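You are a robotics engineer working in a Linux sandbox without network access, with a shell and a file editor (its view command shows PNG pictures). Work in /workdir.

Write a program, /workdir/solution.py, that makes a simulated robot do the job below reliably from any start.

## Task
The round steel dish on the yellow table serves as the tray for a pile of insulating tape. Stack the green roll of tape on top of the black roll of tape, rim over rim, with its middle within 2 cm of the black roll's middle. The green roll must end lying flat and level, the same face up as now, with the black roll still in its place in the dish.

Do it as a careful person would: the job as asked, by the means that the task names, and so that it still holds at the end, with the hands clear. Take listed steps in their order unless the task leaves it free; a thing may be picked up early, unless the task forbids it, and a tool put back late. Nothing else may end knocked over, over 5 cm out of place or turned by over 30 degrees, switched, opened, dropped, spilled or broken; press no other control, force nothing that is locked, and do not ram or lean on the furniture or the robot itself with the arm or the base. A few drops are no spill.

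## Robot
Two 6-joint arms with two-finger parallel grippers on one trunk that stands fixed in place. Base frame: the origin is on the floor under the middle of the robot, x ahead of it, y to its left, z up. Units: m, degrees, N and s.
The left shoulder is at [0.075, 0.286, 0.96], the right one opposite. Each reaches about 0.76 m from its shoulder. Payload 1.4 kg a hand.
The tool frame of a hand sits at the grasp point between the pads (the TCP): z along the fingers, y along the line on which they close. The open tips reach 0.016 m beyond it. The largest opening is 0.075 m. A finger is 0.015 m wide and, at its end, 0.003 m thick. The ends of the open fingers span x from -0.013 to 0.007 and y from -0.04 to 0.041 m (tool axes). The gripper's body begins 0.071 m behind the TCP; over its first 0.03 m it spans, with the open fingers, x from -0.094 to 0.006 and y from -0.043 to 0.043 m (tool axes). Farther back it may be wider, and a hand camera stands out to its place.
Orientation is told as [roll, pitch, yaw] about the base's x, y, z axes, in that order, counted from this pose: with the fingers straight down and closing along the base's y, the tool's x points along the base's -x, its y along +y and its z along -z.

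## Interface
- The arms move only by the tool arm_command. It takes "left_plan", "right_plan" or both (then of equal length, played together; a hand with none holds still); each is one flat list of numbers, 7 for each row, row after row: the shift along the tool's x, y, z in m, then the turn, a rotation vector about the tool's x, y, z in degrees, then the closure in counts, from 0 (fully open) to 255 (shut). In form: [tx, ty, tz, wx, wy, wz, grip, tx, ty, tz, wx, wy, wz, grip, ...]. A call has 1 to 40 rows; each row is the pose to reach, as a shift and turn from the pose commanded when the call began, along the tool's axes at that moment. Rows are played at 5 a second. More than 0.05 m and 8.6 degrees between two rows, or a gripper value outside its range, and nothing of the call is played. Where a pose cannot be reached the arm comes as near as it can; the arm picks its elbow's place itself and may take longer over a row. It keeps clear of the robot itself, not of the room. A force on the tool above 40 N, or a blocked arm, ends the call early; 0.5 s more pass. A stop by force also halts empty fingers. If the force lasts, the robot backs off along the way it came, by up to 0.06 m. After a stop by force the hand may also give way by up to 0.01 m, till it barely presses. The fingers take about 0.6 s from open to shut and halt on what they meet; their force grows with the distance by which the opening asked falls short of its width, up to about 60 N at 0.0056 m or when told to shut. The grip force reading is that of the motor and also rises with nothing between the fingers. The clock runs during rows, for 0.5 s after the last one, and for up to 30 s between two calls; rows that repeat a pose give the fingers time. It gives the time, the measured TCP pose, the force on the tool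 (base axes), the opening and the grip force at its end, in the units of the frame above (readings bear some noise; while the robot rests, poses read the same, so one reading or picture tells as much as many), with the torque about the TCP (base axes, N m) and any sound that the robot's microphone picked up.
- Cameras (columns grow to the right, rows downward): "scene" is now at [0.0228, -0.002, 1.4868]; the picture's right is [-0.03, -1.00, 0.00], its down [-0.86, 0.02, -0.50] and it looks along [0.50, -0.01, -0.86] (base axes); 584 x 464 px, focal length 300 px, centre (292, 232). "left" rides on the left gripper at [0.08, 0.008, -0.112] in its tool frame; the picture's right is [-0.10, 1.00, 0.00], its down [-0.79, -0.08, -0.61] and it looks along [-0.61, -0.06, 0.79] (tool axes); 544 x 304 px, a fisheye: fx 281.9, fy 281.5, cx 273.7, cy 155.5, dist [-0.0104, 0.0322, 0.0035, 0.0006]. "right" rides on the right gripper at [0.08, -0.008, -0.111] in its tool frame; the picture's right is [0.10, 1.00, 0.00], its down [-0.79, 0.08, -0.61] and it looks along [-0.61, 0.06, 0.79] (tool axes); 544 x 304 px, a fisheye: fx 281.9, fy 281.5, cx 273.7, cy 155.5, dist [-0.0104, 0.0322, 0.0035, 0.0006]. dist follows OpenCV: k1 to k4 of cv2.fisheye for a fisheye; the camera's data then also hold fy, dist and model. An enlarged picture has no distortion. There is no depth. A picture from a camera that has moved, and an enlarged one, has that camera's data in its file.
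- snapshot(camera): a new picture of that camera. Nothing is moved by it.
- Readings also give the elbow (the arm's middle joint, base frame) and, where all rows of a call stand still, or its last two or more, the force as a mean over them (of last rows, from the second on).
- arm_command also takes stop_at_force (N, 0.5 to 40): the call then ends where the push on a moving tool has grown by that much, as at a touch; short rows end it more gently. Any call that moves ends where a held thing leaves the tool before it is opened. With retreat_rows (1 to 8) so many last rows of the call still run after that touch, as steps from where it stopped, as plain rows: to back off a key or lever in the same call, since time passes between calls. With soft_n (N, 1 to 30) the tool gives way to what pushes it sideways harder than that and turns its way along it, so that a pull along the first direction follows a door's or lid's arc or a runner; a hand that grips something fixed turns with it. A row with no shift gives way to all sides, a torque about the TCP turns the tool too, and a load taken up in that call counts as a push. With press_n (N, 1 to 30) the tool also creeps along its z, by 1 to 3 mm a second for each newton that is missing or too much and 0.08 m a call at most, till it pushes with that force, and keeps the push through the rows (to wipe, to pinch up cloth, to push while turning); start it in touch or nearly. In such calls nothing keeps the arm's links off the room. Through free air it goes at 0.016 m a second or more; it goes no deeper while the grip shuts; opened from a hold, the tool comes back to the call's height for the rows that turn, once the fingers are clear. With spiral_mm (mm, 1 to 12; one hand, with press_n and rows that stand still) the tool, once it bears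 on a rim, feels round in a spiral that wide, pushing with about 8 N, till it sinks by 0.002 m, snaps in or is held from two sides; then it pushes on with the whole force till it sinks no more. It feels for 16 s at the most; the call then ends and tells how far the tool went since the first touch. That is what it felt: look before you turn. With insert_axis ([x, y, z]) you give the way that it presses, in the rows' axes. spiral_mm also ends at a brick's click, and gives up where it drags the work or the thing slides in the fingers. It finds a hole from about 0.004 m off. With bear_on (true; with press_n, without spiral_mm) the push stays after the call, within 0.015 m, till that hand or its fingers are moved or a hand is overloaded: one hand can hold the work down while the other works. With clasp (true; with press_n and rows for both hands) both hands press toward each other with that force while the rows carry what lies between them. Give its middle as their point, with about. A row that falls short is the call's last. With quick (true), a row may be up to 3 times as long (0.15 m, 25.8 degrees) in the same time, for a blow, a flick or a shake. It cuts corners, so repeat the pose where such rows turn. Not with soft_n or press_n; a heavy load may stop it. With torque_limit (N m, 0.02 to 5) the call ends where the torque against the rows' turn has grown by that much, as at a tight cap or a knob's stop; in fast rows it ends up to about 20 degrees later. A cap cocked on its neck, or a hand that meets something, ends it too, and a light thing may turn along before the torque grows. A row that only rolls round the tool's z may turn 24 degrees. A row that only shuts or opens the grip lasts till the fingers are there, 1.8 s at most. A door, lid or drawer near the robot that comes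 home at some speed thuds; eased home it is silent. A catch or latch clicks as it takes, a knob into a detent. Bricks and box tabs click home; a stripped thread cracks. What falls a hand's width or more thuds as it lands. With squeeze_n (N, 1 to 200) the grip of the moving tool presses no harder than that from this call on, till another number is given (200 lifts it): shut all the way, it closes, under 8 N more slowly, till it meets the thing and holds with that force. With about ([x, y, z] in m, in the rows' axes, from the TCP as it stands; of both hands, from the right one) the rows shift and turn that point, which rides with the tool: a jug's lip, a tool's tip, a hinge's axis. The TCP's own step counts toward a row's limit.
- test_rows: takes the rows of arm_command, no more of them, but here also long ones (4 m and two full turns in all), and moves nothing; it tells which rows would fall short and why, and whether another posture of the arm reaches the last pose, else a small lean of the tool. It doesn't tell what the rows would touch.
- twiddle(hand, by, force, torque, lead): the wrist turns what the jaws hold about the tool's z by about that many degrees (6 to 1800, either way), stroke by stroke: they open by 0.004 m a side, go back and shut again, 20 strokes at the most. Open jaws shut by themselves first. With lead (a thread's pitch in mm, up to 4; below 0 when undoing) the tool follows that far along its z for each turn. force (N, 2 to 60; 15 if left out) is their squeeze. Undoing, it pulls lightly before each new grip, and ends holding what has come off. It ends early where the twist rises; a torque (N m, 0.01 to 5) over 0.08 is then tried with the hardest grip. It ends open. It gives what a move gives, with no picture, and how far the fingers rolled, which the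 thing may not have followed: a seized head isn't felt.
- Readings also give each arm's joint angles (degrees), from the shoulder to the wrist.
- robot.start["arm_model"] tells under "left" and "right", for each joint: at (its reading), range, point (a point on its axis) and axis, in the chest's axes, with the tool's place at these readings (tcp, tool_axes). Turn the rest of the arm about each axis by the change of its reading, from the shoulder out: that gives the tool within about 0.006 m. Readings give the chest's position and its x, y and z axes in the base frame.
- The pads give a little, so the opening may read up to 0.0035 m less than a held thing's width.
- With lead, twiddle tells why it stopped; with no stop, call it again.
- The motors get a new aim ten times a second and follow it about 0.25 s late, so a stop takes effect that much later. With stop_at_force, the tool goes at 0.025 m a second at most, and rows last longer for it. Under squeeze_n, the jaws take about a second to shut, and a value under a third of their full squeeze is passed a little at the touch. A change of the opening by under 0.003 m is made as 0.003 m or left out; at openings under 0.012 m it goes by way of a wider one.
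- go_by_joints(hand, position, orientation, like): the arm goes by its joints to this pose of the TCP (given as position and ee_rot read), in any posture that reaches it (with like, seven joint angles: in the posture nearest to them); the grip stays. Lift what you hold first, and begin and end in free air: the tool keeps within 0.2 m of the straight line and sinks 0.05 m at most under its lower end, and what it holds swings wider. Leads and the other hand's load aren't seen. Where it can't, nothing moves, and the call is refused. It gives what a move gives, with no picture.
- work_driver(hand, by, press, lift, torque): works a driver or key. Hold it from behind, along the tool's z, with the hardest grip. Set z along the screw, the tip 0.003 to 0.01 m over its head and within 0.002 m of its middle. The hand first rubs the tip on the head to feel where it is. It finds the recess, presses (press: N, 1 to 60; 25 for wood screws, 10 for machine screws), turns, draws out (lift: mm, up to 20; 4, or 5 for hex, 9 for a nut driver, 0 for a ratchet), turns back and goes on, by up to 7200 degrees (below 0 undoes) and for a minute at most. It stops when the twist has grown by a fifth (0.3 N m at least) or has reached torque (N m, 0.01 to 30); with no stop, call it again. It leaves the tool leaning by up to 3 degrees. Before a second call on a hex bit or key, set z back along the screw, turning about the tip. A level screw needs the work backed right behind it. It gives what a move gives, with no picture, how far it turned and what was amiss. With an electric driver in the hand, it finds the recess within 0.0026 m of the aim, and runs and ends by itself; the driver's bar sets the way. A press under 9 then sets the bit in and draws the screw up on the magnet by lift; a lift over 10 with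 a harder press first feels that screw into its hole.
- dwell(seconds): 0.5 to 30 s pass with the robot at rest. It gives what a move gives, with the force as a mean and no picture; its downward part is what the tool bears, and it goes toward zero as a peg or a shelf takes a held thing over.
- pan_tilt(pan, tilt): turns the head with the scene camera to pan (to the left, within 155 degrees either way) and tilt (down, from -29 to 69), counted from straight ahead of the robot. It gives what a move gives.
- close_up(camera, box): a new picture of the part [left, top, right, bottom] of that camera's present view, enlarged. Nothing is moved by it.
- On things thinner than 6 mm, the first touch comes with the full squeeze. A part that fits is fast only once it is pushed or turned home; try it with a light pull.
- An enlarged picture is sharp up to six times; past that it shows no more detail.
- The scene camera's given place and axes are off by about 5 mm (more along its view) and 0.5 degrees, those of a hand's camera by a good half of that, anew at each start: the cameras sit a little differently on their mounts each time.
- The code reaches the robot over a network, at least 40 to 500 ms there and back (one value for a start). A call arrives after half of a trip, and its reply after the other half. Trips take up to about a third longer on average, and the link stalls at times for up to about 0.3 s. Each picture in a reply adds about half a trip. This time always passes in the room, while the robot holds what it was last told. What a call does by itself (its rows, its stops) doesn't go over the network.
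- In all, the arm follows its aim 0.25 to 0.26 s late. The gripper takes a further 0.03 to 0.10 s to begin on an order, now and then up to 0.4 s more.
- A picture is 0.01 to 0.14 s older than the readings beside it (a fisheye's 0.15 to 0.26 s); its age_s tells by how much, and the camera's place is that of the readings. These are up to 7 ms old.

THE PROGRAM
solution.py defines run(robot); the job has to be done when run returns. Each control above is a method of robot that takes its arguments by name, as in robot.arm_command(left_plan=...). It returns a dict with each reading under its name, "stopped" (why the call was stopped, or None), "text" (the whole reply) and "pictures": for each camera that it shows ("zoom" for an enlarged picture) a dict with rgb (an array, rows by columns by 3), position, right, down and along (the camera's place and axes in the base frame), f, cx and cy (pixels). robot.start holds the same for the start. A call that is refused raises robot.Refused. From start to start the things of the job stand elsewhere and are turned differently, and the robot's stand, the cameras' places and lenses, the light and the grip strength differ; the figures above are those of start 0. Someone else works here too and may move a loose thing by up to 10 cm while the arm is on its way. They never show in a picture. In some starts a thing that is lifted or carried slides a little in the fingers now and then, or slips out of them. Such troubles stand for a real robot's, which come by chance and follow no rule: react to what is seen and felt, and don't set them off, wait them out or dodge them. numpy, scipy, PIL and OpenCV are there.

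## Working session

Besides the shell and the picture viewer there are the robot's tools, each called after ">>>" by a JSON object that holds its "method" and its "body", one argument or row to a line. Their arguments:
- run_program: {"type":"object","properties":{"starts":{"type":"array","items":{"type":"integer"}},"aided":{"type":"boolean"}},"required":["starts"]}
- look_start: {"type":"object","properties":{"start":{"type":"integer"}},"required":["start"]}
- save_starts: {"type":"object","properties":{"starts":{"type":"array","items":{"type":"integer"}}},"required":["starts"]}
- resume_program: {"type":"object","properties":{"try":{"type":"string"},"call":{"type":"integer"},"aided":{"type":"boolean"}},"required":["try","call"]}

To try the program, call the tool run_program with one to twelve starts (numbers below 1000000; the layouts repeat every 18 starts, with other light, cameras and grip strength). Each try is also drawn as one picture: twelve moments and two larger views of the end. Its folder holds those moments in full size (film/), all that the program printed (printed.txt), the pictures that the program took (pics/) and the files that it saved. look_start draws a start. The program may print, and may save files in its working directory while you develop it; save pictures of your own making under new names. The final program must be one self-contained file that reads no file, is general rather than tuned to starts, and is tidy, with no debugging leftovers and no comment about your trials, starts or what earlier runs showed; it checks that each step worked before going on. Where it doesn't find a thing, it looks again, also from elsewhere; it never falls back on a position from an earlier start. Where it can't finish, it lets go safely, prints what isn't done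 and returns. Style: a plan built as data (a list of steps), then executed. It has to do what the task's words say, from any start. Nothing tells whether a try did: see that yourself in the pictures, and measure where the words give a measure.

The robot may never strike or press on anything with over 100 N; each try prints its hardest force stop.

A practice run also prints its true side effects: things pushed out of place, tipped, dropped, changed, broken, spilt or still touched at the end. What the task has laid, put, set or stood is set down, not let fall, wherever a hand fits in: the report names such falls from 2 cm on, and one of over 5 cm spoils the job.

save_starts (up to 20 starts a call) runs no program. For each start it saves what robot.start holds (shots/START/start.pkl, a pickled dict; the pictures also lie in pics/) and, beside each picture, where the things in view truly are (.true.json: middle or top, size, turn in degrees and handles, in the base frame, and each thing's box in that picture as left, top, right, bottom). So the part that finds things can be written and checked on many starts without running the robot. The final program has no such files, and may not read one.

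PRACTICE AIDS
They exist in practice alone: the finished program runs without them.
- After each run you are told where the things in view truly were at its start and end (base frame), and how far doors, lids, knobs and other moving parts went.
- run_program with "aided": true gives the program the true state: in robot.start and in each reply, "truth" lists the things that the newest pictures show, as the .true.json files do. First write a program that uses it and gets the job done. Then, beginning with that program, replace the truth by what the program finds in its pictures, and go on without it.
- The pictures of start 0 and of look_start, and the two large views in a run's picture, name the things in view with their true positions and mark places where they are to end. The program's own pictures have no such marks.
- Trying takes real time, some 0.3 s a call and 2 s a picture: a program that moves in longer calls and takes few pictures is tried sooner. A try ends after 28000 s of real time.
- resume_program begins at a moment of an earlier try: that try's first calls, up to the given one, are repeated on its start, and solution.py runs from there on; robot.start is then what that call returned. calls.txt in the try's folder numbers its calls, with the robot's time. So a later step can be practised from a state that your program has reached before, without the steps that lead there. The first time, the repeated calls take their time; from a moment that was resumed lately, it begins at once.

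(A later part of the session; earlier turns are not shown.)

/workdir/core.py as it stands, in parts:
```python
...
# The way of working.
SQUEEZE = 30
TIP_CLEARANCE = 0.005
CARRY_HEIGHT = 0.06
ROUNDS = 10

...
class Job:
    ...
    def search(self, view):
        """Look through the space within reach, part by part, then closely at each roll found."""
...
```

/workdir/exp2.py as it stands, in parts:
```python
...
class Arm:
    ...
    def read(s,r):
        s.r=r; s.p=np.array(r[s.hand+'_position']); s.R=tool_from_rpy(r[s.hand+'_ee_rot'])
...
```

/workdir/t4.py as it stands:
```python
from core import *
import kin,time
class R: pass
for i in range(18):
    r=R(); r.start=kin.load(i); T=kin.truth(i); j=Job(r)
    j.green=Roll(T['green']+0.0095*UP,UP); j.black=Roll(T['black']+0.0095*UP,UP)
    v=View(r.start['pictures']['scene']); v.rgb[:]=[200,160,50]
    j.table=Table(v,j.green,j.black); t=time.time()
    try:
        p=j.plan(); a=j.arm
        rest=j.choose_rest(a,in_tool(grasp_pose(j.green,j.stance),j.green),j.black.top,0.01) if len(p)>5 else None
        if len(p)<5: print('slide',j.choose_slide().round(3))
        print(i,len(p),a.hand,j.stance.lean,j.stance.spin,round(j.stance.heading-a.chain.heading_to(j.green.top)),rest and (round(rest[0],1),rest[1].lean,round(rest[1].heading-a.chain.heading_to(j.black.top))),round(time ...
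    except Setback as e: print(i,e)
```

```bash
cd /workdir && grep -E -B4 -A6 "^STEP.* lift it" runs/009_start21/log.txt | grep -v "^STEP\|^SETBACK" | sed 's/ | \[.*//; s/the right arm stopped: //; s/the commanded pose is now the measured one//' | cut -c1-170; grep PLAN runs/009_start21/log.txt
```

```text
  #37 56.7 move r to [ 668.4 -173.1  782.6] err [2.6 0.3 1.1] [ 0.2 -0.7  0.3] F [-8.8, -2.6, -0.3] w 0.0742 elb 45.3
  #38 locate green [ 672.9 -170.8  780.6] skew [-0.2  0.6 -0.5] share 0.94 [0.673, -0.175, 0.769] tilt 0
  #39 grip 255 0.0608 30.3 [0.673, -0.175, 0.77] tilt 0
   SETBACK move stopped in row 8 (right hand): the held thing left the tool;  [0.669, -0.178, 0.769] tilt 0
  #41 grip 255 0.0008 0.0 [0.669, -0.178, 0.769] tilt 0
  #42 64.6 move r to [ 655.3 -178.3  899.2] err [ 0.6  0.5 -8.3] [-0.1  0.5 -0. ] F [-1.5, -0.6, -1.5] w 0.0008 elb 34.4
  #43 grip 0 0.075 0.1 [0.669, -0.178, 0.769] tilt 0
--
  #59 86.1 move r to [ 665.3 -176.5  782.7] err [2.5 0.3 2.1] [ 0.4 -0.4  0.1] F [-9.2, -1.7, 0.3] w 0.075 elb 47.4
  #60 locate green [ 669.  -174.   780.5] skew [-0.2  0.6 -0.5] share 0.97 [0.669, -0.178, 0.769] tilt 0
  #61 grip 255 0.0605 28.7 [0.669, -0.179, 0.77] tilt 0
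   SETBACK move stopped in row 7 (right hand): the held thing left the tool;  [0.652, -0.179, 0.769] tilt 0
  #63 grip 255 0.0 0.1 [0.652, -0.179, 0.769] tilt 0
  #64 94.3 move r to [ 647.6 -183.5  896.4] err [ -2.2  -0.1 -11.6] [-0.2  1.1 -0.1] F [-2.9, 0.1, -2.2] w 0.0 elb 38.5
  #65 grip 0 0.075 0.0 [0.652, -0.179, 0.769] tilt 0
--
  #81 115.8 move r to [ 648.1 -176.8  782.9] err [4.8 0.5 2.4] [ 0.2 -0.6 -0.2] F [-7.1, -1.9, 0.9] w 0.075 elb 59.0
  #82 locate green [ 652.3 -175.1  780.7] skew [-0.1  0.7 -0.6] share 0.96 [0.652, -0.179, 0.769] tilt 0
  #83 grip 255 0.0602 29.0 [0.652, -0.18, 0.77] tilt 0
   SETBACK move stopped in row 8 (right hand): the held thing left the tool;  [0.637, -0.182, 0.769] tilt 0
  #85 grip 255 0.0 1.5 [0.637, -0.182, 0.769] tilt 0
  #86 124.0 move r to [ 634.9 -182.9  903.9] err [ -0.5  -0.7 -12.3] [-0.2  1.1  0. ] F [-0.1, -0.1, -2.3] w 0.0 elb 51.5
  #87 grip 0 0.075 0.0 [0.637, -0.182, 0.769] tilt 0
--
  #103 146.3 move r to [ 633.1 -180.5  782.4] err [ 4.  -0.1  2.1] [ 0.4 -0.7  0. ] F [-5.7, -0.8, 0.0] w 0.075 elb 66.5
  #104 locate green [ 637.3 -178.2  780.3] skew [-0.2  0.5 -0.5] share 0.95 [0.637, -0.182, 0.769] tilt 0
  #105 grip 255 0.0602 30.1 [0.638, -0.184, 0.77] tilt 0
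  #106 150.3 move r to [ 626.3 -185.1  842.8] err [ -1.5  -0.8 -11.6] [-0.3  1.1 -0.3] F [3.5, 1.4, -1.6] w 0.0602 elb 66.9
  #107 held [1.6 0.  4.1] lean/roll [36.9 -0.3] base [ 625.3 -185.4  826.9] share 0.9 [0.624, -0.186, 0.815] tilt 1
  #108 151.8 move r to [ 620.6 -187.5  843.3] err [-2.1 -0.  -4.1] [-0.3  1.5  0. ] F [-0.9, 0.2, -2.8] w 0.0602 elb 66.0
  #109 held [1.6 0.  4. ] lean/roll [36.9 -0.3] base [ 618.9 -186.9  835. ] share 0.88 [0.617, -0.188, 0.823] tilt 3
  #110 155.0 move r to [601.8  -5.4 860.6] err [ 6.8 -2.3 18.4] [ 0.3 -0.3  0.1] F [-13.1, -7.7, -1.8] w 0.0602 elb 35.2
PLAN 6 right [  2.7  38.  -90. ] swerve 0
PLAN 9 right [23.5 36.   0. ] swerve 12
PLAN 9 right [23.3 38.   0. ] swerve 12
PLAN 9 right [11.5 38.   0. ] swerve 0
PLAN 9 right [23.6 38.   0. ] swerve 12
```

```bash
cd /workdir && cat > solution.py <<'E'
import numpy as np
def run(robot):
    def show(r):
        g=[o for o in r.get("truth",[]) if o["name"]=="insulating tape"]
        print(r["time_s"], r["right_position"], r["right_gripper_width"], r["right_grasp_force"], r["stopped"], [(o["centre"],o["tilt"]) for o in g if o["centre"][1]<-0.1])
    up=np.array([-np.sin(np.radians(36)),0,-np.cos(np.radians(36))])
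    for i in range(7):
        rows=[v for s in (0.5,1,1) for v in [*(up*0.01*s),0,0,0,255]]
        r=robot.arm_command(right_plan=[float(v) for v in rows]); show(r)
        robot.close_up(camera="right",box=[163,0,383,220])
        if r["stopped"]: break
E
```

```text
(no output)
```

>>> {"method": "resume_program", "body": {
  "try": "009_start21",
  "call": 39,
  "aided": true
}}

```text
start 21: the program ran to its end; ended at 66 s after 10 calls; force stops 0; side effects: none; picture: runs/010_start21/film.png
truly, at the start (base frame, m): insulating tape middle [0.752, -0.265, 0.769], turned 148.0 degrees; insulating tape middle [0.621, 0.001, 0.783], turned -45.0 degrees; masking tape middle [0.441, 0.104, 0.772], turned -45.0 degrees; steel parts dish middle [0.621, 0.001, 0.781], turned -45.0 degrees; left table drawer middle [0.3, 0.322, 0.658], slid to 0.0 (shut 0.0, open 0.34)
truly, at the end (base frame, m): insulating tape middle [0.664, -0.176, 0.769], turned 146.0 degrees; insulating tape middle [0.621, 0.001, 0.783], turned -45.0 degrees; steel parts dish middle [0.621, 0.001, 0.781], turned -45.0 degrees; right table drawer middle [0.686, -0.064, 0.658], slid to 0.0 (shut 0.0, open 0.34); ring clasp middle [0.947, -0.05, 0.764], turned to 50.0 degrees (shut 0.0, open 70.0); socket switch middle [0.263, 0.577, 0.794], turned to -12.0 degrees (shut -12.0, open 12.0); left table drawer middle [0.3, 0.322, 0.658], slid to 0.0 (shut 0.0, open 0.34); masking tape middle [0.441, 0.104, 0.772], turned -45.0 degrees; cover screw middle [0.518, 0.465, 0.767], turned 120.0 degrees; cover screw middle [0.535, 0.451, 0.767], turned -10.0 degrees; cover screw middle [0.535, 0.482, 0.767], turned -160.0 degrees; spinner knob middle [0.572, 0.461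, 0.777], turned -45.0 degrees; parts tub middle [0.558, 0.501, 0.78], turned 173.0 degrees; guard nut middle [0.577, 0.523, 0.77], turned -37.0 degrees
truly, parts that move: left table drawer slides from 0 (shut) to 340 (open) mm: 0 at the start, 0 to 0 on the way, 0 at the end; right table drawer slides from 0 (shut) to 340 (open) mm: 0 at the start, 0 to 0 on the way, 0 at the end; ring clasp turns from 0 (shut) to 70 (open) degrees: 50 at the start, 50 to 50 on the way, 50 at the end; socket switch turns from -12 (shut) to 12 (open) degrees: -12 at the start, -12 to -12 on the way, -12 at the end
60.1 [0.6696, -0.1728, 0.7845] 0.0608 29.7 None [([0.671, -0.176, 0.77], 1)]
61.5 [0.6668, -0.1727, 0.785] 0.0608 30.6 None [([0.668, -0.176, 0.77], 1)]
62.8 [0.664, -0.1734, 0.7914] 0.0608 30.2 None [([0.665, -0.177, 0.776], 2)]
64.1 [0.6642, -0.1737, 0.8015] 0.0608 29.9 None [([0.665, -0.177, 0.786], 2)]
66.3 [0.6664, -0.1743, 0.8167] 0.0196 0.0 stopped in row 3 (right hand): the held thing left the tool; the commanded pose is now the measured one [([0.664, -0.176, 0.769], 0)]
```

```bash
cd /workdir && sed -i 's/^    up=/    show(robot.arm_command(right_plan=[0,0,0,0,0,0,255]*5,squeeze_n=200))\n    up=/; s/        robot.close_up.*//' solution.py && cat solution.py | head -12
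```

```text
import numpy as np
def run(robot):
    def show(r):
        g=[o for o in r.get("truth",[]) if o["name"]=="insulating tape"]
        print(r["time_s"], r["right_position"], r["right_gripper_width"], r["right_grasp_force"], r["stopped"], [(o["centre"],o["tilt"]) for o in g if o["centre"][1]<-0.1])
    show(robot.arm_command(right_plan=[0,0,0,0,0,0,255]*5,squeeze_n=200))
    up=np.array([-np.sin(np.radians(36)),0,-np.cos(np.radians(36))])
    for i in range(7):
        rows=[v for s in (0.5,1,1) for v in [*(up*0.01*s),0,0,0,255]]
        r=robot.arm_command(right_plan=[float(v) for v in rows]); show(r)

        if r["stopped"]: break
```

>>> {"method": "resume_program", "body": {
  "try": "009_start21",
  "call": 39,
  "aided": true
}}

```text
start 21: the program ran to its end; ended at 69 s after 8 calls; force stops 0; side effects: tape is still touched; picture: runs/011_start21/film.png
truly, at the start (base frame, m): insulating tape middle [0.752, -0.265, 0.769], turned 148.0 degrees; insulating tape middle [0.621, 0.001, 0.783], turned -45.0 degrees; masking tape middle [0.441, 0.104, 0.772], turned -45.0 degrees; steel parts dish middle [0.621, 0.001, 0.781], turned -45.0 degrees; left table drawer middle [0.3, 0.322, 0.658], slid to 0.0 (shut 0.0, open 0.34)
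truly, at the end (base frame, m): insulating tape middle [0.665, -0.176, 0.819], turned 148.0 degrees; insulating tape middle [0.621, 0.001, 0.783], turned -45.0 degrees; steel parts dish middle [0.621, 0.001, 0.781], turned -45.0 degrees; right table drawer middle [0.686, -0.064, 0.658], slid to 0.0 (shut 0.0, open 0.34); ring clasp middle [0.947, -0.05, 0.764], turned to 50.0 degrees (shut 0.0, open 70.0); socket switch middle [0.263, 0.577, 0.794], turned to -12.0 degrees (shut -12.0, open 12.0); left table drawer middle [0.3, 0.322, 0.658], slid to 0.0 (shut 0.0, open 0.34); masking tape middle [0.441, 0.104, 0.772], turned -45.0 degrees; cover screw middle [0.518, 0.465, 0.767], turned 120.0 degrees; cover screw middle [0.535, 0.451, 0.767], turned -10.0 degrees; cover screw middle [0.535, 0.482, 0.767], turned -160.0 degrees; spinner knob middle [0.572, 0.461, 0.777], turned -45.0 degrees; parts tub middle [0.558, 0.501, 0.78], turned 173.0 degrees; guard nut middle [0.577, 0.523, 0.77], turned -37.0 degrees
truly, parts that move: left table drawer slides from 0 (shut) to 340 (open) mm: 0 at the start, 0 to 0 on the way, 0 at the end; right table drawer slides from 0 (shut) to 340 (open) mm: 0 at the start, 0 to 0 on the way, 0 at the end; ring clasp turns from 0 (shut) to 70 (open) degrees: 50 at the start, 50 to 50 on the way, 50 at the end; socket switch turns from -12 (shut) to 12 (open) degrees: -12 at the start, -12 to -12 on the way, -12 at the end
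60.5 [0.6729, -0.1722, 0.7836] 0.0608 49.9 None [([0.674, -0.175, 0.77], 0)]
61.7 [0.6726, -0.1723, 0.784] 0.0608 50.2 None [([0.674, -0.175, 0.77], 0)]
62.9 [0.6659, -0.173, 0.7867] 0.0608 49.6 None [([0.667, -0.177, 0.772], 2)]
64.1 [0.6641, -0.1739, 0.7924] 0.0608 49.9 None [([0.665, -0.177, 0.777], 2)]
65.4 [0.6638, -0.1738, 0.8008] 0.0608 50.1 None [([0.664, -0.177, 0.786], 2)]
66.5 [0.6639, -0.1735, 0.8106] 0.0608 49.8 None [([0.664, -0.177, 0.795], 2)]
67.7 [0.6639, -0.1737, 0.8205] 0.0608 50.5 None [([0.665, -0.177, 0.806], 2)]
68.9 [0.6645, -0.1732, 0.8336] 0.0608 49.8 None [([0.665, -0.176, 0.819], 2)]
```

```bash
cd /workdir && sed -i 's/^SQUEEZE = 30/SQUEEZE = 50/; s/^ROUNDS = 10/ROUNDS = 14/' core.py && sed -i 's/len(p)>5/len(p)>7/; s/len(p)<5/len(p)<7/' t4.py && cat core.py debug.py > solution.py && cat > summ.py <<'E'
import sys,glob,re
for D in sorted(glob.glob(f'runs/{sys.argv[1]}_start*'),key=lambda d:int(d.split('start')[1])):
    L=open(D+'/log.txt').read().split('\n')
    plans=[' '.join(l.replace('[',' ').replace(']',' ').split()[i] for i in (1,2,4,7)) for l in L if l.startswith('PLAN')]
    g=[re.search(r'\[([^\[\]]*)\] tilt',l) for l in L if 'survey green' in l]
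    sh=[float(re.search(r'share ([\d.]+)',l).group(1)) for l in L if 'share' in l]
    err=[[float(v) for v in re.search(r'err \[(.*?)\]',l).group(1).split()] for l in L if ' move ' in l and 'err' in l]
    print(D[5:],plans,'minshare',sorted(sh)[:2],'zerr',min(e[2] for e in err),max(e[2] for e in err),'short',sum('SHORT' in l for l in L),'nocal',sum('calib' in l and 'None' in l for l in L),[m.group(1) for m in g if m][1:-1])
E
python3 summ.py 009
```

```text
009_start7 ['9 left 44. 0'] minshare [0.74, 0.8] zerr -13.8 10.4 short 0 nocal 0 []
009_start10 ['9 right 48. 0'] minshare [0.86, 0.87] zerr -8.7 12.6 short 0 nocal 0 []
009_start15 ['9 right 44. 0', '6 right 42. -12', '9 right 46. 0'] minshare [0.82, 0.82] zerr -11.7 17.9 short 0 nocal 0 ['0.768, -0.256, 0.769', '0.683, -0.172, 0.769']
009_start17 ['6 right 38. -12', '9 right 38. 12'] minshare [0.64, 0.86] zerr -12.4 12.9 short 0 nocal 0 ['0.651, -0.066, 0.769']
009_start21 ['6 right 38. 0', '9 right 36. 12', '9 right 38. 12', '9 right 38. 0', '9 right 38. 12'] minshare [0.67, 0.84] zerr -16.0 18.4 short 0 nocal 0 ['0.673, -0.175, 0.769', '0.669, -0.178, 0.769', '0.652, -0.179, 0.769', '0.637, -0.182, 0.769']
009_start23 ['9 left 44. 24', '9 right 42. 0'] minshare [0.87, 0.87] zerr -14.0 13.5 short 0 nocal 2 ['0.641, -0.001, 0.769']
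```

>>> {"method": "run_program", "body": {
  "starts": [21,19,20,24,27,30,34,35],
  "aided": true
}}

```text
start 21: the program ran to its end; ended at 102 s after 89 calls; force stops 0; side effects: none; picture: runs/012_start21/film.png
truly, at the start (base frame, m): insulating tape middle [0.752, -0.265, 0.769], turned 148.0 degrees; insulating tape middle [0.621, 0.001, 0.783], turned -45.0 degrees; masking tape middle [0.441, 0.104, 0.772], turned -45.0 degrees; steel parts dish middle [0.621, 0.001, 0.781], turned -45.0 degrees; left table drawer middle [0.3, 0.322, 0.658], slid to 0.0 (shut 0.0, open 0.34)
truly, at the end (base frame, m): insulating tape middle [0.837, -0.224, 0.769], turned 148.0 degrees; insulating tape middle [0.621, 0.001, 0.783], turned -45.0 degrees; socket switch middle [0.263, 0.577, 0.794], turned to -12.0 degrees (shut -12.0, open 12.0); left table drawer middle [0.3, 0.322, 0.658], slid to 0.0 (shut 0.0, open 0.34); masking tape middle [0.441, 0.104, 0.772], turned -45.0 degrees; spinner knob middle [0.572, 0.461, 0.777], turned -45.0 degrees; parts tub middle [0.558, 0.501, 0.78], turned 173.0 degrees; guard nut middle [0.577, 0.523, 0.77], turned -37.0 degrees
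truly, parts that move: left table drawer slides from 0 (shut) to 340 (open) mm: 0 at the start, 0 to 0 on the way, 0 at the end; socket switch turns from -12 (shut) to 12 (open) degrees: -12 at the start, -12 to -12 on the way, -12 at the end; right table drawer slides from 0 (shut) to 340 (open) mm: 0 at the start, 0 to 0 on the way, 0 at the end; ring clasp turns from 0 (shut) to 70 (open) degrees: 50 at the start, 50 to 50 on the way, 50 at the end
could not look closely at the roll: the green roll has moved
neither arm reaches the green roll
neither arm reaches the green roll
neither arm reaches the green roll
neither arm reaches the green roll
neither arm reaches the green roll
neither arm reaches the green roll
neither arm reaches the green roll
neither arm reaches the green roll
neither arm reaches the green roll
neither arm reaches the green roll
neither arm reaches the green roll
neither arm reaches the green roll
neither arm reaches the green roll
Not done: the green roll is not stacked on the black one.

start 19: the program ran to its end; ended at 50 s after 39 calls; force stops 0; side effects: none; picture: runs/012_start19/film.png
truly, at the start (base frame, m): insulating tape middle [0.471, -0.045, 0.769], turned 48.0 degrees; insulating tape middle [0.43, 0.122, 0.783], turned -45.0 degrees; masking tape middle [0.25, 0.224, 0.772], turned -45.0 degrees; steel parts dish middle [0.43, 0.122, 0.781], turned -45.0 degrees; left table drawer middle [0.336, 0.216, 0.658], slid to 0.0 (shut 0.0, open 0.34); socket switch middle [0.299, 0.471, 0.794], turned to -12.0 degrees (shut -12.0, open 12.0); spinner knob middle [0.607, 0.355, 0.777], turned -45.0 degrees; parts tub middle [0.593, 0.395, 0.78], turned 173.0 degrees; guard nut middle [0.612,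 0.417, 0.77], turned -37.0 degrees; high speed button middle [0.608, 0.521, 0.843], slid to -0.0 (shut 0.0, open 0.007); medium speed button middle [0.594, 0.535, 0.841], slid to -0.0 (shut 0.0, open 0.007); low speed button middle [0.58, 0.548, 0.839], slid to -0.0 (shut 0.0, open 0.007); off button middle [0.566, 0.561, 0.837], slid to -0.0 (shut 0.0, open 0.007)
truly, at the end (base frame, m): insulating tape middle [0.431, 0.123, 0.802], turned 64.0 degrees; insulating tape middle [0.43, 0.122, 0.783], turned -45.0 degrees; masking tape middle [0.25, 0.224, 0.772], turned -45.0 degrees; socket switch middle [0.299, 0.471, 0.794], turned to -12.0 degrees (shut -12.0, open 12.0); steel parts dish middle [0.43, 0.122, 0.781], turned -45.0 degrees; left table drawer middle [0.336, 0.216, 0.658], slid to 0.0 (shut 0.0, open 0.34); cover screw middle [0.57, 0.345, 0.767], turned -10.0 degrees; parts tub middle [0.593, 0.395, 0.78], turned 173.0 degrees; spinner knob middle [0.607, 0.355, 0.777], turned -45.0 degrees; off button middle [0.566, 0.561, 0.837], slid to -0.0 (shut 0.0, open 0.007); low speed button middle [0.58, 0.548, 0.839], slid to -0.0 (shut 0.0, open 0.007); medium speed button middle [0.594, 0.535, 0.841], slid to -0.0 (shut 0.0, open 0.007); high speed button middle [0.608, 0.521, 0.843], slid to -0.0 (shut 0.0, open 0.007); guard nut middle [0.612, 0.417, 0.77], turned -37.0 degrees
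truly, parts that move: left table drawer slides from 0 (shut) to 340 (open) mm: 0 at the start, 0 to 0 on the way, 0 at the end; socket switch turns from -12 (shut) to 12 (open) degrees: -12 at the start, -12 to -12 on the way, -12 at the end; high speed button slides from 0 (shut) to 7 (open) mm: -0 at the start, -0 to -0 on the way, -0 at the end; medium speed button slides from 0 (shut) to 7 (open) mm: -0 at the start, -0 to -0 on the way, -0 at the end; low speed button slides from 0 (shut) to 7 (open) mm: -0 at the start, -0 to -0 on the way, -0 at the end; off button slides from 0 (shut) to 7 (open) mm: -0 at the start, -0 to -0 on the way, -0 at the end; right table drawer slides from 0 (shut) to 340 (open) mm: 0 at the start, 0 to 0 on the way, 0 at the end; tilt knob turns from -180 (shut) to 90 (open) degrees: -0 at the start, -0 to -0 on the way, -0 at the end
The green roll lies on the black one.

start 20: the program ran to its end; ended at 69 s after 54 calls; force stops 0; side effects: none; picture: runs/012_start20/film.png
truly, at the start (base frame, m): insulating tape middle [0.501, 0.027, 0.769], turned -163.0 degrees; insulating tape middle [0.357, 0.195, 0.783], turned -45.0 degrees; steel parts dish middle [0.357, 0.195, 0.781], turned -45.0 degrees; masking tape middle [0.177, 0.297, 0.772], turned -45.0 degrees; left table drawer middle [0.265, 0.286, 0.658], slid to 0.0 (shut 0.0, open 0.34); spinner knob middle [0.536, 0.426, 0.777], turned -45.0 degrees; socket switch middle [0.228, 0.542, 0.794], turned to -12.0 degrees (shut -12.0, open 12.0); parts tub middle [0.523, 0.465, 0.78], turned 173.0 degrees; guard nut middle [0.542, 0.488, 0.77], turned -37.0 degrees
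truly, at the end (base frame, m): insulating tape middle [0.361, 0.195, 0.802], turned -156.0 degrees; insulating tape middle [0.357, 0.195, 0.783], turned -45.0 degrees; masking tape middle [0.177, 0.297, 0.772], turned -45.0 degrees; steel parts dish middle [0.357, 0.195, 0.781], turned -45.0 degrees; socket switch middle [0.228, 0.542, 0.794], turned to -12.0 degrees (shut -12.0, open 12.0); left table drawer middle [0.265, 0.286, 0.658], slid to 0.0 (shut 0.0, open 0.34); spinner knob middle [0.536, 0.426, 0.777], turned -45.0 degrees; parts tub middle [0.523, 0.465, 0.78], turned 173.0 degrees; guard nut middle [0.542, 0.488, 0.77], turned -37.0 degrees; high speed button middle [0.537, 0.592, 0.843], slid to -0.0 (shut 0.0, open 0.007); medium speed button middle [0.523, 0.605, 0.841], slid to -0.0 (shut 0.0, open 0.007); low speed button middle [0.509, 0.619, 0.839], slid to -0.0 (shut 0.0, open 0.007); off button middle [0.495, 0.632, 0.837], slid to -0.0 (shut 0.0, open 0.007)
truly, parts that move: left table drawer slides from 0 (shut) to 340 (open) mm: 0 at the start, 0 to 0 on the way, 0 at the end; socket switch turns from -12 (shut) to 12 (open) degrees: -12 at the start, -12 to -12 on the way, -12 at the end; high speed button slides from 0 (shut) to 7 (open) mm: -0 at the start, -0 to -0 on the way, -0 at the end; medium speed button slides from 0 (shut) to 7 (open) mm: -0 at the start, -0 to -0 on the way, -0 at the end; low speed button slides from 0 (shut) to 7 (open) mm: -0 at the start, -0 to -0 on the way, -0 at the end; off button slides from 0 (shut) to 7 (open) mm: -0 at the start, -0 to -0 on the way, -0 at the end; right table drawer slides from 0 (shut) to 340 (open) mm: 0 at the start, 0 to 0 on the way, 0 at the end; motor shaft turns from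 0 (shut) to 360 (open) degrees: 0 at the start, 0 to 0 on the way, 0 at the end
could not put the fingers round it: the green roll has moved
The green roll lies on the black one.

start 24: the program ran to its end; ended at 127 s after 78 calls; force stops 0; side effects: none; picture: runs/012_start24/film.png
truly, at the start (base frame, m): insulating tape middle [0.381, 0.033, 0.769], turned 14.0 degrees; insulating tape middle [0.443, 0.179, 0.783], turned -45.0 degrees; masking tape middle [0.263, 0.282, 0.772], turned -45.0 degrees; steel parts dish middle [0.443, 0.179, 0.781], turned -45.0 degrees; left table drawer middle [0.3, 0.322, 0.658], slid to 0.0 (shut 0.0, open 0.34); spinner knob middle [0.571, 0.461, 0.777], turned -45.0 degrees; socket switch middle [0.263, 0.577, 0.794], turned to -12.0 degrees (shut -12.0, open 12.0); parts tub middle [0.558, 0.501, 0.78], turned 173.0 degrees; guard nut middle [0.577, 0.523, 0.77], turned -37.0 degrees
truly, at the end (base frame, m): insulating tape middle [0.446, 0.182, 0.802], turned 68.0 degrees; insulating tape middle [0.443, 0.179, 0.783], turned -45.0 degrees; masking tape middle [0.263, 0.282, 0.772], turned -45.0 degrees; socket switch middle [0.263, 0.577, 0.794], turned to -12.0 degrees (shut -12.0, open 12.0); steel parts dish middle [0.443, 0.179, 0.781], turned -45.0 degrees; left table drawer middle [0.3, 0.322, 0.658], slid to 0.0 (shut 0.0, open 0.34); spinner knob middle [0.571, 0.461, 0.777], turned -45.0 degrees; parts tub middle [0.558, 0.501, 0.78], turned 173.0 degrees; guard nut middle [0.577, 0.523, 0.77], turned -37.0 degrees
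truly, parts that move: left table drawer slides from 0 (shut) to 340 (open) mm: 0 at the start, 0 to 0 on the way, 0 at the end; socket switch turns from -12 (shut) to 12 (open) degrees: -12 at the start, -12 to -12 on the way, -12 at the end; right table drawer slides from 0 (shut) to 340 (open) mm: 0 at the start, 0 to 0 on the way, 0 at the end; tilt knob turns from -180 (shut) to 90 (open) degrees: -0 at the start, -0 to -0 on the way, -0 at the end; motor shaft turns from 0 (shut) to 360 (open) degrees: 0 at the start, 0 to 0 on the way, 0 at the end
could not look closely at it: the right hand does not see the green roll where it lay
could not carry it over the black roll: the left arm stopped: stopped in row 5 (left hand): the held thing left the tool; the commanded pose is now the measured one
The green roll lies on the black one.

start 27: the program ran to its end; ended at 59 s after 52 calls; force stops 0; side effects: none; picture: runs/012_start27/film.png
truly, at the start (base frame, m): insulating tape middle [0.61, -0.088, 0.769], turned -26.0 degrees; insulating tape middle [0.441, 0.181, 0.783], turned -45.0 degrees; steel parts dish middle [0.441, 0.181, 0.781], turned -45.0 degrees; masking tape middle [0.261, 0.284, 0.772], turned -45.0 degrees; left table drawer middle [0.336, 0.286, 0.658], slid to 0.0 (shut 0.0, open 0.34)
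truly, at the end (base frame, m): insulating tape middle [0.445, 0.185, 0.802], turned -2.0 degrees; insulating tape middle [0.441, 0.181, 0.783], turned -45.0 degrees; masking tape middle [0.261, 0.284, 0.772], turned -45.0 degrees; socket switch middle [0.299, 0.542, 0.794], turned to -12.0 degrees (shut -12.0, open 12.0); steel parts dish middle [0.441, 0.181, 0.781], turned -45.0 degrees; left table drawer middle [0.336, 0.286, 0.658], slid to 0.0 (shut 0.0, open 0.34); spinner knob middle [0.607, 0.425, 0.777], turned -45.0 degrees; parts tub middle [0.594, 0.465, 0.78], turned 173.0 degrees
truly, parts that move: left table drawer slides from 0 (shut) to 340 (open) mm: 0 at the start, 0 to 0 on the way, 0 at the end; socket switch turns from -12 (shut) to 12 (open) degrees: -12 at the start, -12 to -12 on the way, -12 at the end; right table drawer slides from 0 (shut) to 340 (open) mm: 0 at the start, 0 to 0 on the way, 0 at the end; ring clasp turns from 0 (shut) to 70 (open) degrees: 50 at the start, 50 to 50 on the way, 50 at the end; tilt knob turns from -180 (shut) to 90 (open) degrees: -0 at the start, -0 to -0 on the way, -0 at the end; high speed button slides from 0 (shut) to 7 (open) mm: -0 at the start, -0 to -0 on the way, -0 at the end
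could not look closely at it: the green roll has moved
The green roll lies on the black one.

start 30: the program ran to its end; ended at 54 s after 41 calls; force stops 0; side effects: none; picture: runs/012_start30/film.png
truly, at the start (base frame, m): insulating tape middle [0.657, -0.108, 0.769], turned 86.0 degrees; insulating tape middle [0.463, 0.159, 0.783], turned -45.0 degrees; masking tape middle [0.283, 0.262, 0.772], turned -45.0 degrees; steel parts dish middle [0.463, 0.159, 0.781], turned -45.0 degrees; left table drawer middle [0.3, 0.322, 0.658], slid to 0.0 (shut 0.0, open 0.34); right table drawer middle [0.686, -0.064, 0.658], slid to 0.0 (shut 0.0, open 0.34)
truly, at the end (base frame, m): insulating tape middle [0.467, 0.166, 0.802], turned 121.0 degrees; insulating tape middle [0.463, 0.159, 0.783], turned -45.0 degrees; masking tape middle [0.283, 0.262, 0.772], turned -45.0 degrees; socket switch middle [0.263, 0.577, 0.794], turned to -12.0 degrees (shut -12.0, open 12.0); left table drawer middle [0.3, 0.322, 0.658], slid to 0.0 (shut 0.0, open 0.34); steel parts dish middle [0.463, 0.159, 0.781], turned -45.0 degrees; spinner knob middle [0.572, 0.461, 0.777], turned -45.0 degrees; parts tub middle [0.558, 0.501, 0.78], turned 173.0 degrees; guard nut middle [0.577, 0.523, 0.77], turned -37.0 degrees
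truly, parts that move: left table drawer slides from 0 (shut) to 340 (open) mm: 0 at the start, 0 to 0 on the way, 0 at the end; right table drawer slides from 0 (shut) to 340 (open) mm: 0 at the start, 0 to 0 on the way, 0 at the end; socket switch turns from -12 (shut) to 12 (open) degrees: -12 at the start, -12 to -12 on the way, -12 at the end; ring clasp turns from 0 (shut) to 70 (open) degrees: 50 at the start, 50 to 50 on the way, 50 at the end; tilt knob turns from -180 (shut) to 90 (open) degrees: -0 at the start, -0 to -0 on the way, -0 at the end; motor shaft turns from 0 (shut) to 360 (open) degrees: 0 at the start, 0 to 0 on the way, 0 at the end
The green roll lies on the black one.

start 34: the program ran to its end; ended at 50 s after 41 calls; force stops 0; side effects: none; picture: runs/012_start34/film.png
truly, at the start (base frame, m): insulating tape middle [0.486, -0.165, 0.769], turned 14.0 degrees; insulating tape middle [0.452, 0.1, 0.783], turned -45.0 degrees; masking tape middle [0.272, 0.202, 0.772], turned -45.0 degrees; steel parts dish middle [0.452, 0.1, 0.781], turned -45.0 degrees; left table drawer middle [0.3, 0.251, 0.658], slid to 0.0 (shut 0.0, open 0.34); spinner knob middle [0.572, 0.39, 0.777], turned -45.0 degrees; cover screw middle [0.535, 0.411, 0.767], turned -160.0 degrees
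truly, at the end (base frame, m): insulating tape middle [0.458, 0.098, 0.802], turned 35.0 degrees; insulating tape middle [0.452, 0.1, 0.783], turned -45.0 degrees; masking tape middle [0.272, 0.202, 0.772], turned -45.0 degrees; socket switch middle [0.263, 0.507, 0.794], turned to -12.0 degrees (shut -12.0, open 12.0); left table drawer middle [0.3, 0.251, 0.658], slid to 0.0 (shut 0.0, open 0.34); cover screw middle [0.535, 0.411, 0.767], turned -160.0 degrees; steel parts dish middle [0.452, 0.1, 0.781], turned -45.0 degrees; spinner knob middle [0.572, 0.39, 0.777], turned -45.0 degrees; parts tub middle [0.558, 0.43, 0.78], turned 173.0 degrees; guard nut middle [0.577, 0.452, 0.77], turned -37.0 degrees; off button middle [0.531, 0.596, 0.837], slid to -0.0 (shut 0.0, open 0.007); low speed button middle [0.545, 0.583, 0.839], slid to -0.0 (shut 0.0, open 0.007); medium speed button middle [0.559, 0.57, 0.841], slid to -0.0 (shut 0.0, open 0.007); high speed button middle [0.573, 0.556, 0.843], slid to -0.0 (shut 0.0, open 0.007)
truly, parts that move: left table drawer slides from 0 (shut) to 340 (open) mm: 0 at the start, 0 to 0 on the way, 0 at the end; off button slides from 0 (shut) to 7 (open) mm: -0 at the start, -0 to -0 on the way, -0 at the end; low speed button slides from 0 (shut) to 7 (open) mm: -0 at the start, -0 to -0 on the way, -0 at the end; medium speed button slides from 0 (shut) to 7 (open) mm: -0 at the start, -0 to -0 on the way, -0 at the end; high speed button slides from 0 (shut) to 7 (open) mm: -0 at the start, -0 to -0 on the way, -0 at the end; socket switch turns from -12 (shut) to 12 (open) degrees: -12 at the start, -12 to -12 on the way, -12 at the end; right table drawer slides from 0 (shut) to 340 (open) mm: 0 at the start,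 0 to 0 on the way, 0 at the end; tilt knob turns from -180 (shut) to 90 (open) degrees: -0 at the start, -0 to -0 on the way, -0 at the end
The green roll lies on the black one.

start 35: the program ran to its end; ended at 82 s after 60 calls; force stops 0; side effects: none; picture: runs/012_start35/film.png
truly, at the start (base frame, m): insulating tape middle [0.711, -0.03, 0.769], turned 88.0 degrees; insulating tape middle [0.558, 0.063, 0.783], turned -45.0 degrees; masking tape middle [0.378, 0.165, 0.772], turned -45.0 degrees; steel parts dish middle [0.558, 0.063, 0.781], turned -45.0 degrees; left table drawer middle [0.406, 0.286, 0.658], slid to 0.0 (shut 0.0, open 0.34); socket switch middle [0.369, 0.542, 0.794], turned to -12.0 degrees (shut -12.0, open 12.0); spinner knob middle [0.678, 0.425, 0.777], turned -45.0 degrees
truly, at the end (base frame, m): insulating tape middle [0.559, 0.063, 0.802], turned 102.0 degrees; insulating tape middle [0.558, 0.063, 0.783], turned -45.0 degrees; masking tape middle [0.378, 0.165, 0.772], turned -45.0 degrees; socket switch middle [0.369, 0.542, 0.794], turned to -12.0 degrees (shut -12.0, open 12.0); left table drawer middle [0.406, 0.286, 0.658], slid to 0.0 (shut 0.0, open 0.34)
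truly, parts that move: left table drawer slides from 0 (shut) to 340 (open) mm: 0 at the start, 0 to 0 on the way, 0 at the end; socket switch turns from -12 (shut) to 12 (open) degrees: -12 at the start, -12 to -12 on the way, -12 at the end; right table drawer slides from 0 (shut) to 340 (open) mm: 0 at the start, 0 to 0 on the way, 0 at the end; ring clasp turns from 0 (shut) to 70 (open) degrees: 50 at the start, 50 to 50 on the way, 50 at the end
The green roll lies on the black one.
```

```bash
cd /workdir && python3 summ.py 012; f() { grep -v "^STEP\|^SETBACK" | sed 's/ | \[.*//; s/the .* arm stopped: //; s/the commanded pose is now the measured one//; s/ F \[.*\] w/ w/' | cut -c1-150; }; grep -B6 -A8 "^SETBACK could not carry" runs/012_start24/log.txt | f; for s in 30 34; do echo == $s; grep -A22 "carry it over" runs/012_start$s/log.txt | f; done
```

```text
012_start19 ['9 right 34. 0'] minshare [0.58, 0.88] zerr -10.9 11.1 short 0 nocal 1 []
012_start20 ['9 right 34. 0', '9 left 34. 0'] minshare [0.68, 0.85] zerr -11.9 12.5 short 0 nocal 0 ['0.553, 0.007, 0.769']
012_start21 ['6 right 38. 0'] minshare [0.91, 0.93] zerr -14.6 5.6 short 0 nocal 0 ['0.837, -0.224, 0.769', '0.837, -0.224, 0.769', '0.837, -0.224, 0.769', '0.837, -0.224, 0.769', '0.837, -0.224, 0.769', '0.837, -0.224, 0.769', '0.837, -0.224, 0.769', '0.837, -0.224, 0.769', '0.837, -0.224, 0.769', '0.837, -0.224, 0.769', '0.837, -0.224, 0.769', '0.837, -0.224, 0.769', '0.837, -0.224, 0.769']
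012_start24 ['9 right 34. 0', '9 left 34. 0', '9 right 34. 0'] minshare [0.64, 0.86] zerr -12.1 13.5 short 0 nocal 0 ['0.466, -0.003, 0.769', '0.427, 0.037, 0.769']
012_start27 ['9 right 34. 0', '9 right 34. 0'] minshare [0.54, 0.87] zerr -12.9 15.5 short 0 nocal 0 ['0.585, -0.042, 0.769']
012_start30 ['9 right 38. 0'] minshare [0.65, 0.87] zerr -12.6 9.2 short 0 nocal 1 []
012_start34 ['9 left 34. 0'] minshare [0.76, 0.92] zerr -13.5 4.9 short 0 nocal 0 []
012_start35 ['6 right 42. -12', '9 right 40. 0'] minshare [0.89, 0.9] zerr -11.9 15.9 short 0 nocal 0 ['0.655, -0.058, 0.769']
  #32 51.0 move l to [453.1  -6.4 853.2] err [-0.8  1.2 -8.9] [ 0.5  0.6 -0.1] w 0.0605 elb 98.1
  #33 held [-1.7 -0.1  4.3] lean/roll [34.  -0.2] base [455.4  -7.2 841.1] share 0.9 [0.456, 0.004, 0.822] tilt 1
  #34 53.3 move l to [449.2  -2.5 852.8] err [-2.7  1.6 -2.8] [0.8 1.1 0. ] w 0.0605 elb 97.8
  #35 held [-1.7 -0.2  4.3] lean/roll [34.  -0.1] base [449.9  -2.8 846.6] share 0.93 [0.45, 0.008, 0.828] tilt 2
   SETBACK move stopped in row 5 (left hand): the held thing left the tool;  [0.427, 0.037, 0.769] tilt 0
  #37 grip 255 0.0 39.4 [0.427, 0.037, 0.769] tilt 0
  #38 61.0 move l to [432.9  62.6 933. ] err [-1.4  1.7 -7.6] [ 0.5  0.7 -0. ] w 0.0 elb 103.1
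  #39 grip 0 0.0751 0.1 [0.427, 0.037, 0.769] tilt 0
  #40 66.0 move l to [408.5  77.9 989.9] err [ 0.4 -0.1 -6.3] [ 0.4  0.4 -0.2] w 0.0751 elb 98.7
  #41 69.2 move l to [259.9 329.9 999.1] err [3.  1.3 2.3] [ 0.4 -0.4 -0.1] w 0.0751 elb 117.2
== 30
  #23 31.7 move r to [445.  140.7 867.6] err [ 1.1 -1.6  9.2] [ 0.1 -0.1  0.2] w 0.0592 elb 52.9
  #24 held [ 1.5  0.1 10.1] lean/roll [36.4  0.1] base [449.4 142.4 867.2] share 0.95 [0.448, 0.141, 0.855] tilt 2
  #24 locate black [464.  159.8 795.6] skew [ 0.4 -0.2 -0.3] share 0.9 [0.448, 0.141, 0.855] tilt 2
  #25 33.6 move r to [457.6 152.4 853.6] err [-1.4 -1.1  0.2] [-0.8  0.   0. ] w 0.0592 elb 50.2
  #26 held [ 1.6  0.1 10. ] lean/roll [36.5  0.1] base [459.6 154.1 844.3] share 0.96 [0.458, 0.153, 0.832] tilt 1
  #26 locate black [464.5 159.8 795.5] skew [ 0.4 -0.2 -0.3] share 0.65 [0.458, 0.153, 0.832] tilt 1
  #27 36.2 move r to [461.6 156.3 835.5] err [-1.7  0.2  1. ] [-0.8  0.2  0. ] w 0.0592 elb 48.5
  #28 held [1.7 0.1 9.9] lean/roll [36.5  0.1] base [463.2 158.9 826.8] share 0.95 [0.462, 0.159, 0.815] tilt 1
  #29 38.3 move r to [461.6 156.3 821.5] err [1.9 3.6 4.9] [-0.3 -0.3  0. ] w 0.0592 elb 48.3
  #30 held [1.7 0.1 9.9] lean/roll [36.4  0.1] base [466.5 162.8 816.8] share 0.89 [0.465, 0.162, 0.805] tilt 0
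  #31 40.2 move r to [461.6 156.3 820.5] err [4.3 6.  4.1] [ 1.1 -1.1  0.1] w 0.0592 elb 50.3
  #32 held [1.6 0.1 9.9] lean/roll [37.6  0.2] base [469.2 165.6 814.7] share 0.91 [0.467, 0.166, 0.803] tilt 0
  #33 grip 0 0.075 0.0 [0.467, 0.166, 0.802] tilt 0
  #34 45.3 move r to [445.3 139.6 883.3] err [ 1.1  1.1 -7.7] [-0.4  0.3 -0.1] w 0.075 elb 59.8
  #35 locate green [468.6 165.6 814.4] skew [ 0.4 -0.  -0.3] share 0.93 [0.467, 0.166, 0.802] tilt 0
  #36 47.4 move r to [431.  121.3 956.9] err [ -1.2  -0.8 -12.6] [-0.8  0.5  0.1] w 0.075 elb 57.4
  #37 51.5 move r to [ 260.1 -330.2  999.1] err [ 0.7 -0.  -1.8] [-0.4  0.2 -0.3] w 0.075 elb 115.6
== 34
  #23 30.1 move l to [434.9 113.  861.5] err [ 1.5 -1.5  3. ] [ 0.8  1.  -0.1] w 0.0608 elb 115.6
  #24 held [ 0.3 -0.1  4.8] lean/roll [36.7 -0.1] base [438.3 109.8 860.6] share 0.93 [0.436, 0.109, 0.854] tilt 1
  #24 locate black [453.7 101.2 790.5] skew [-0.6 -1.   0.4] share 1.0 [0.436, 0.109, 0.854] tilt 1
  #25 32.0 move l to [447.1 104.8 843.5] err [-3.   2.7  2.7] [ 0.6  0.8 -0. ] w 0.0608 elb 115.0
  #26 held [ 0.4 -0.1  4.7] lean/roll [36.7 -0.1] base [446.  105.7 842.5] share 0.93 [0.444, 0.105, 0.836] tilt 1
  #26 locate black [453.4 100.7 790.4] skew [-0.6 -1.   0.4] share 0.76 [0.444, 0.105, 0.836] tilt 1
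  #27 34.8 move l to [451.3 102.  825.4] err [-0.1  0.7  1.2] [ 0.5  0.7 -0.1] w 0.0608 elb 114.6
  #28 held [ 0.5 -0.1  4.5] lean/roll [36.8 -0.1] base [453.  101.1 823.1] share 0.92 [0.452, 0.101, 0.816] tilt 1
  #29 37.0 move l to [451.4 101.9 811.3] err [ 6.  -2.1  4.7] [ 0.1 -0.2 -0.1] w 0.0608 elb 114.7
  #30 held [ 0.5 -0.1  4.5] lean/roll [36.8 -0.1] base [459.3  98.4 812.3] share 0.93 [0.458, 0.098, 0.806] tilt 0
  #31 38.8 move l to [451.4 101.9 810.4] err [ 5.7 -2.1  2.8] [-0.3 -1.  -0.1] w 0.0608 elb 115.9
  #32 held [ 0.4 -0.1  4.6] lean/roll [36.9 -0.1] base [458.9  98.1 809.7] share 0.93 [0.458, 0.098, 0.803] tilt 1
  #33 grip 0 0.0749 0.0 [0.458, 0.098, 0.802] tilt 0
  #34 43.5 move l to [427.8 114.8 871.2] err [ 2.5 -1.1 -2.4] [0. 0. 0.] w 0.0749 elb 118.7
  #35 locate green [460.   98.5 809.4] skew [-0.5 -1.   0.3] share 0.97 [0.458, 0.098, 0.802] tilt 0
  #36 45.4 move l to [408.6 124.6 951. ] err [-1.4  1.  -5.4] [ 0.4  0.7 -0. ] w 0.0749 elb 112.7
  #37 48.1 move l to [259.9 330.1 999.1] err [-1.4  1.9 -1.7] [ 0.1  0.6 -0. ] w 0.0749 elb 114.8
```

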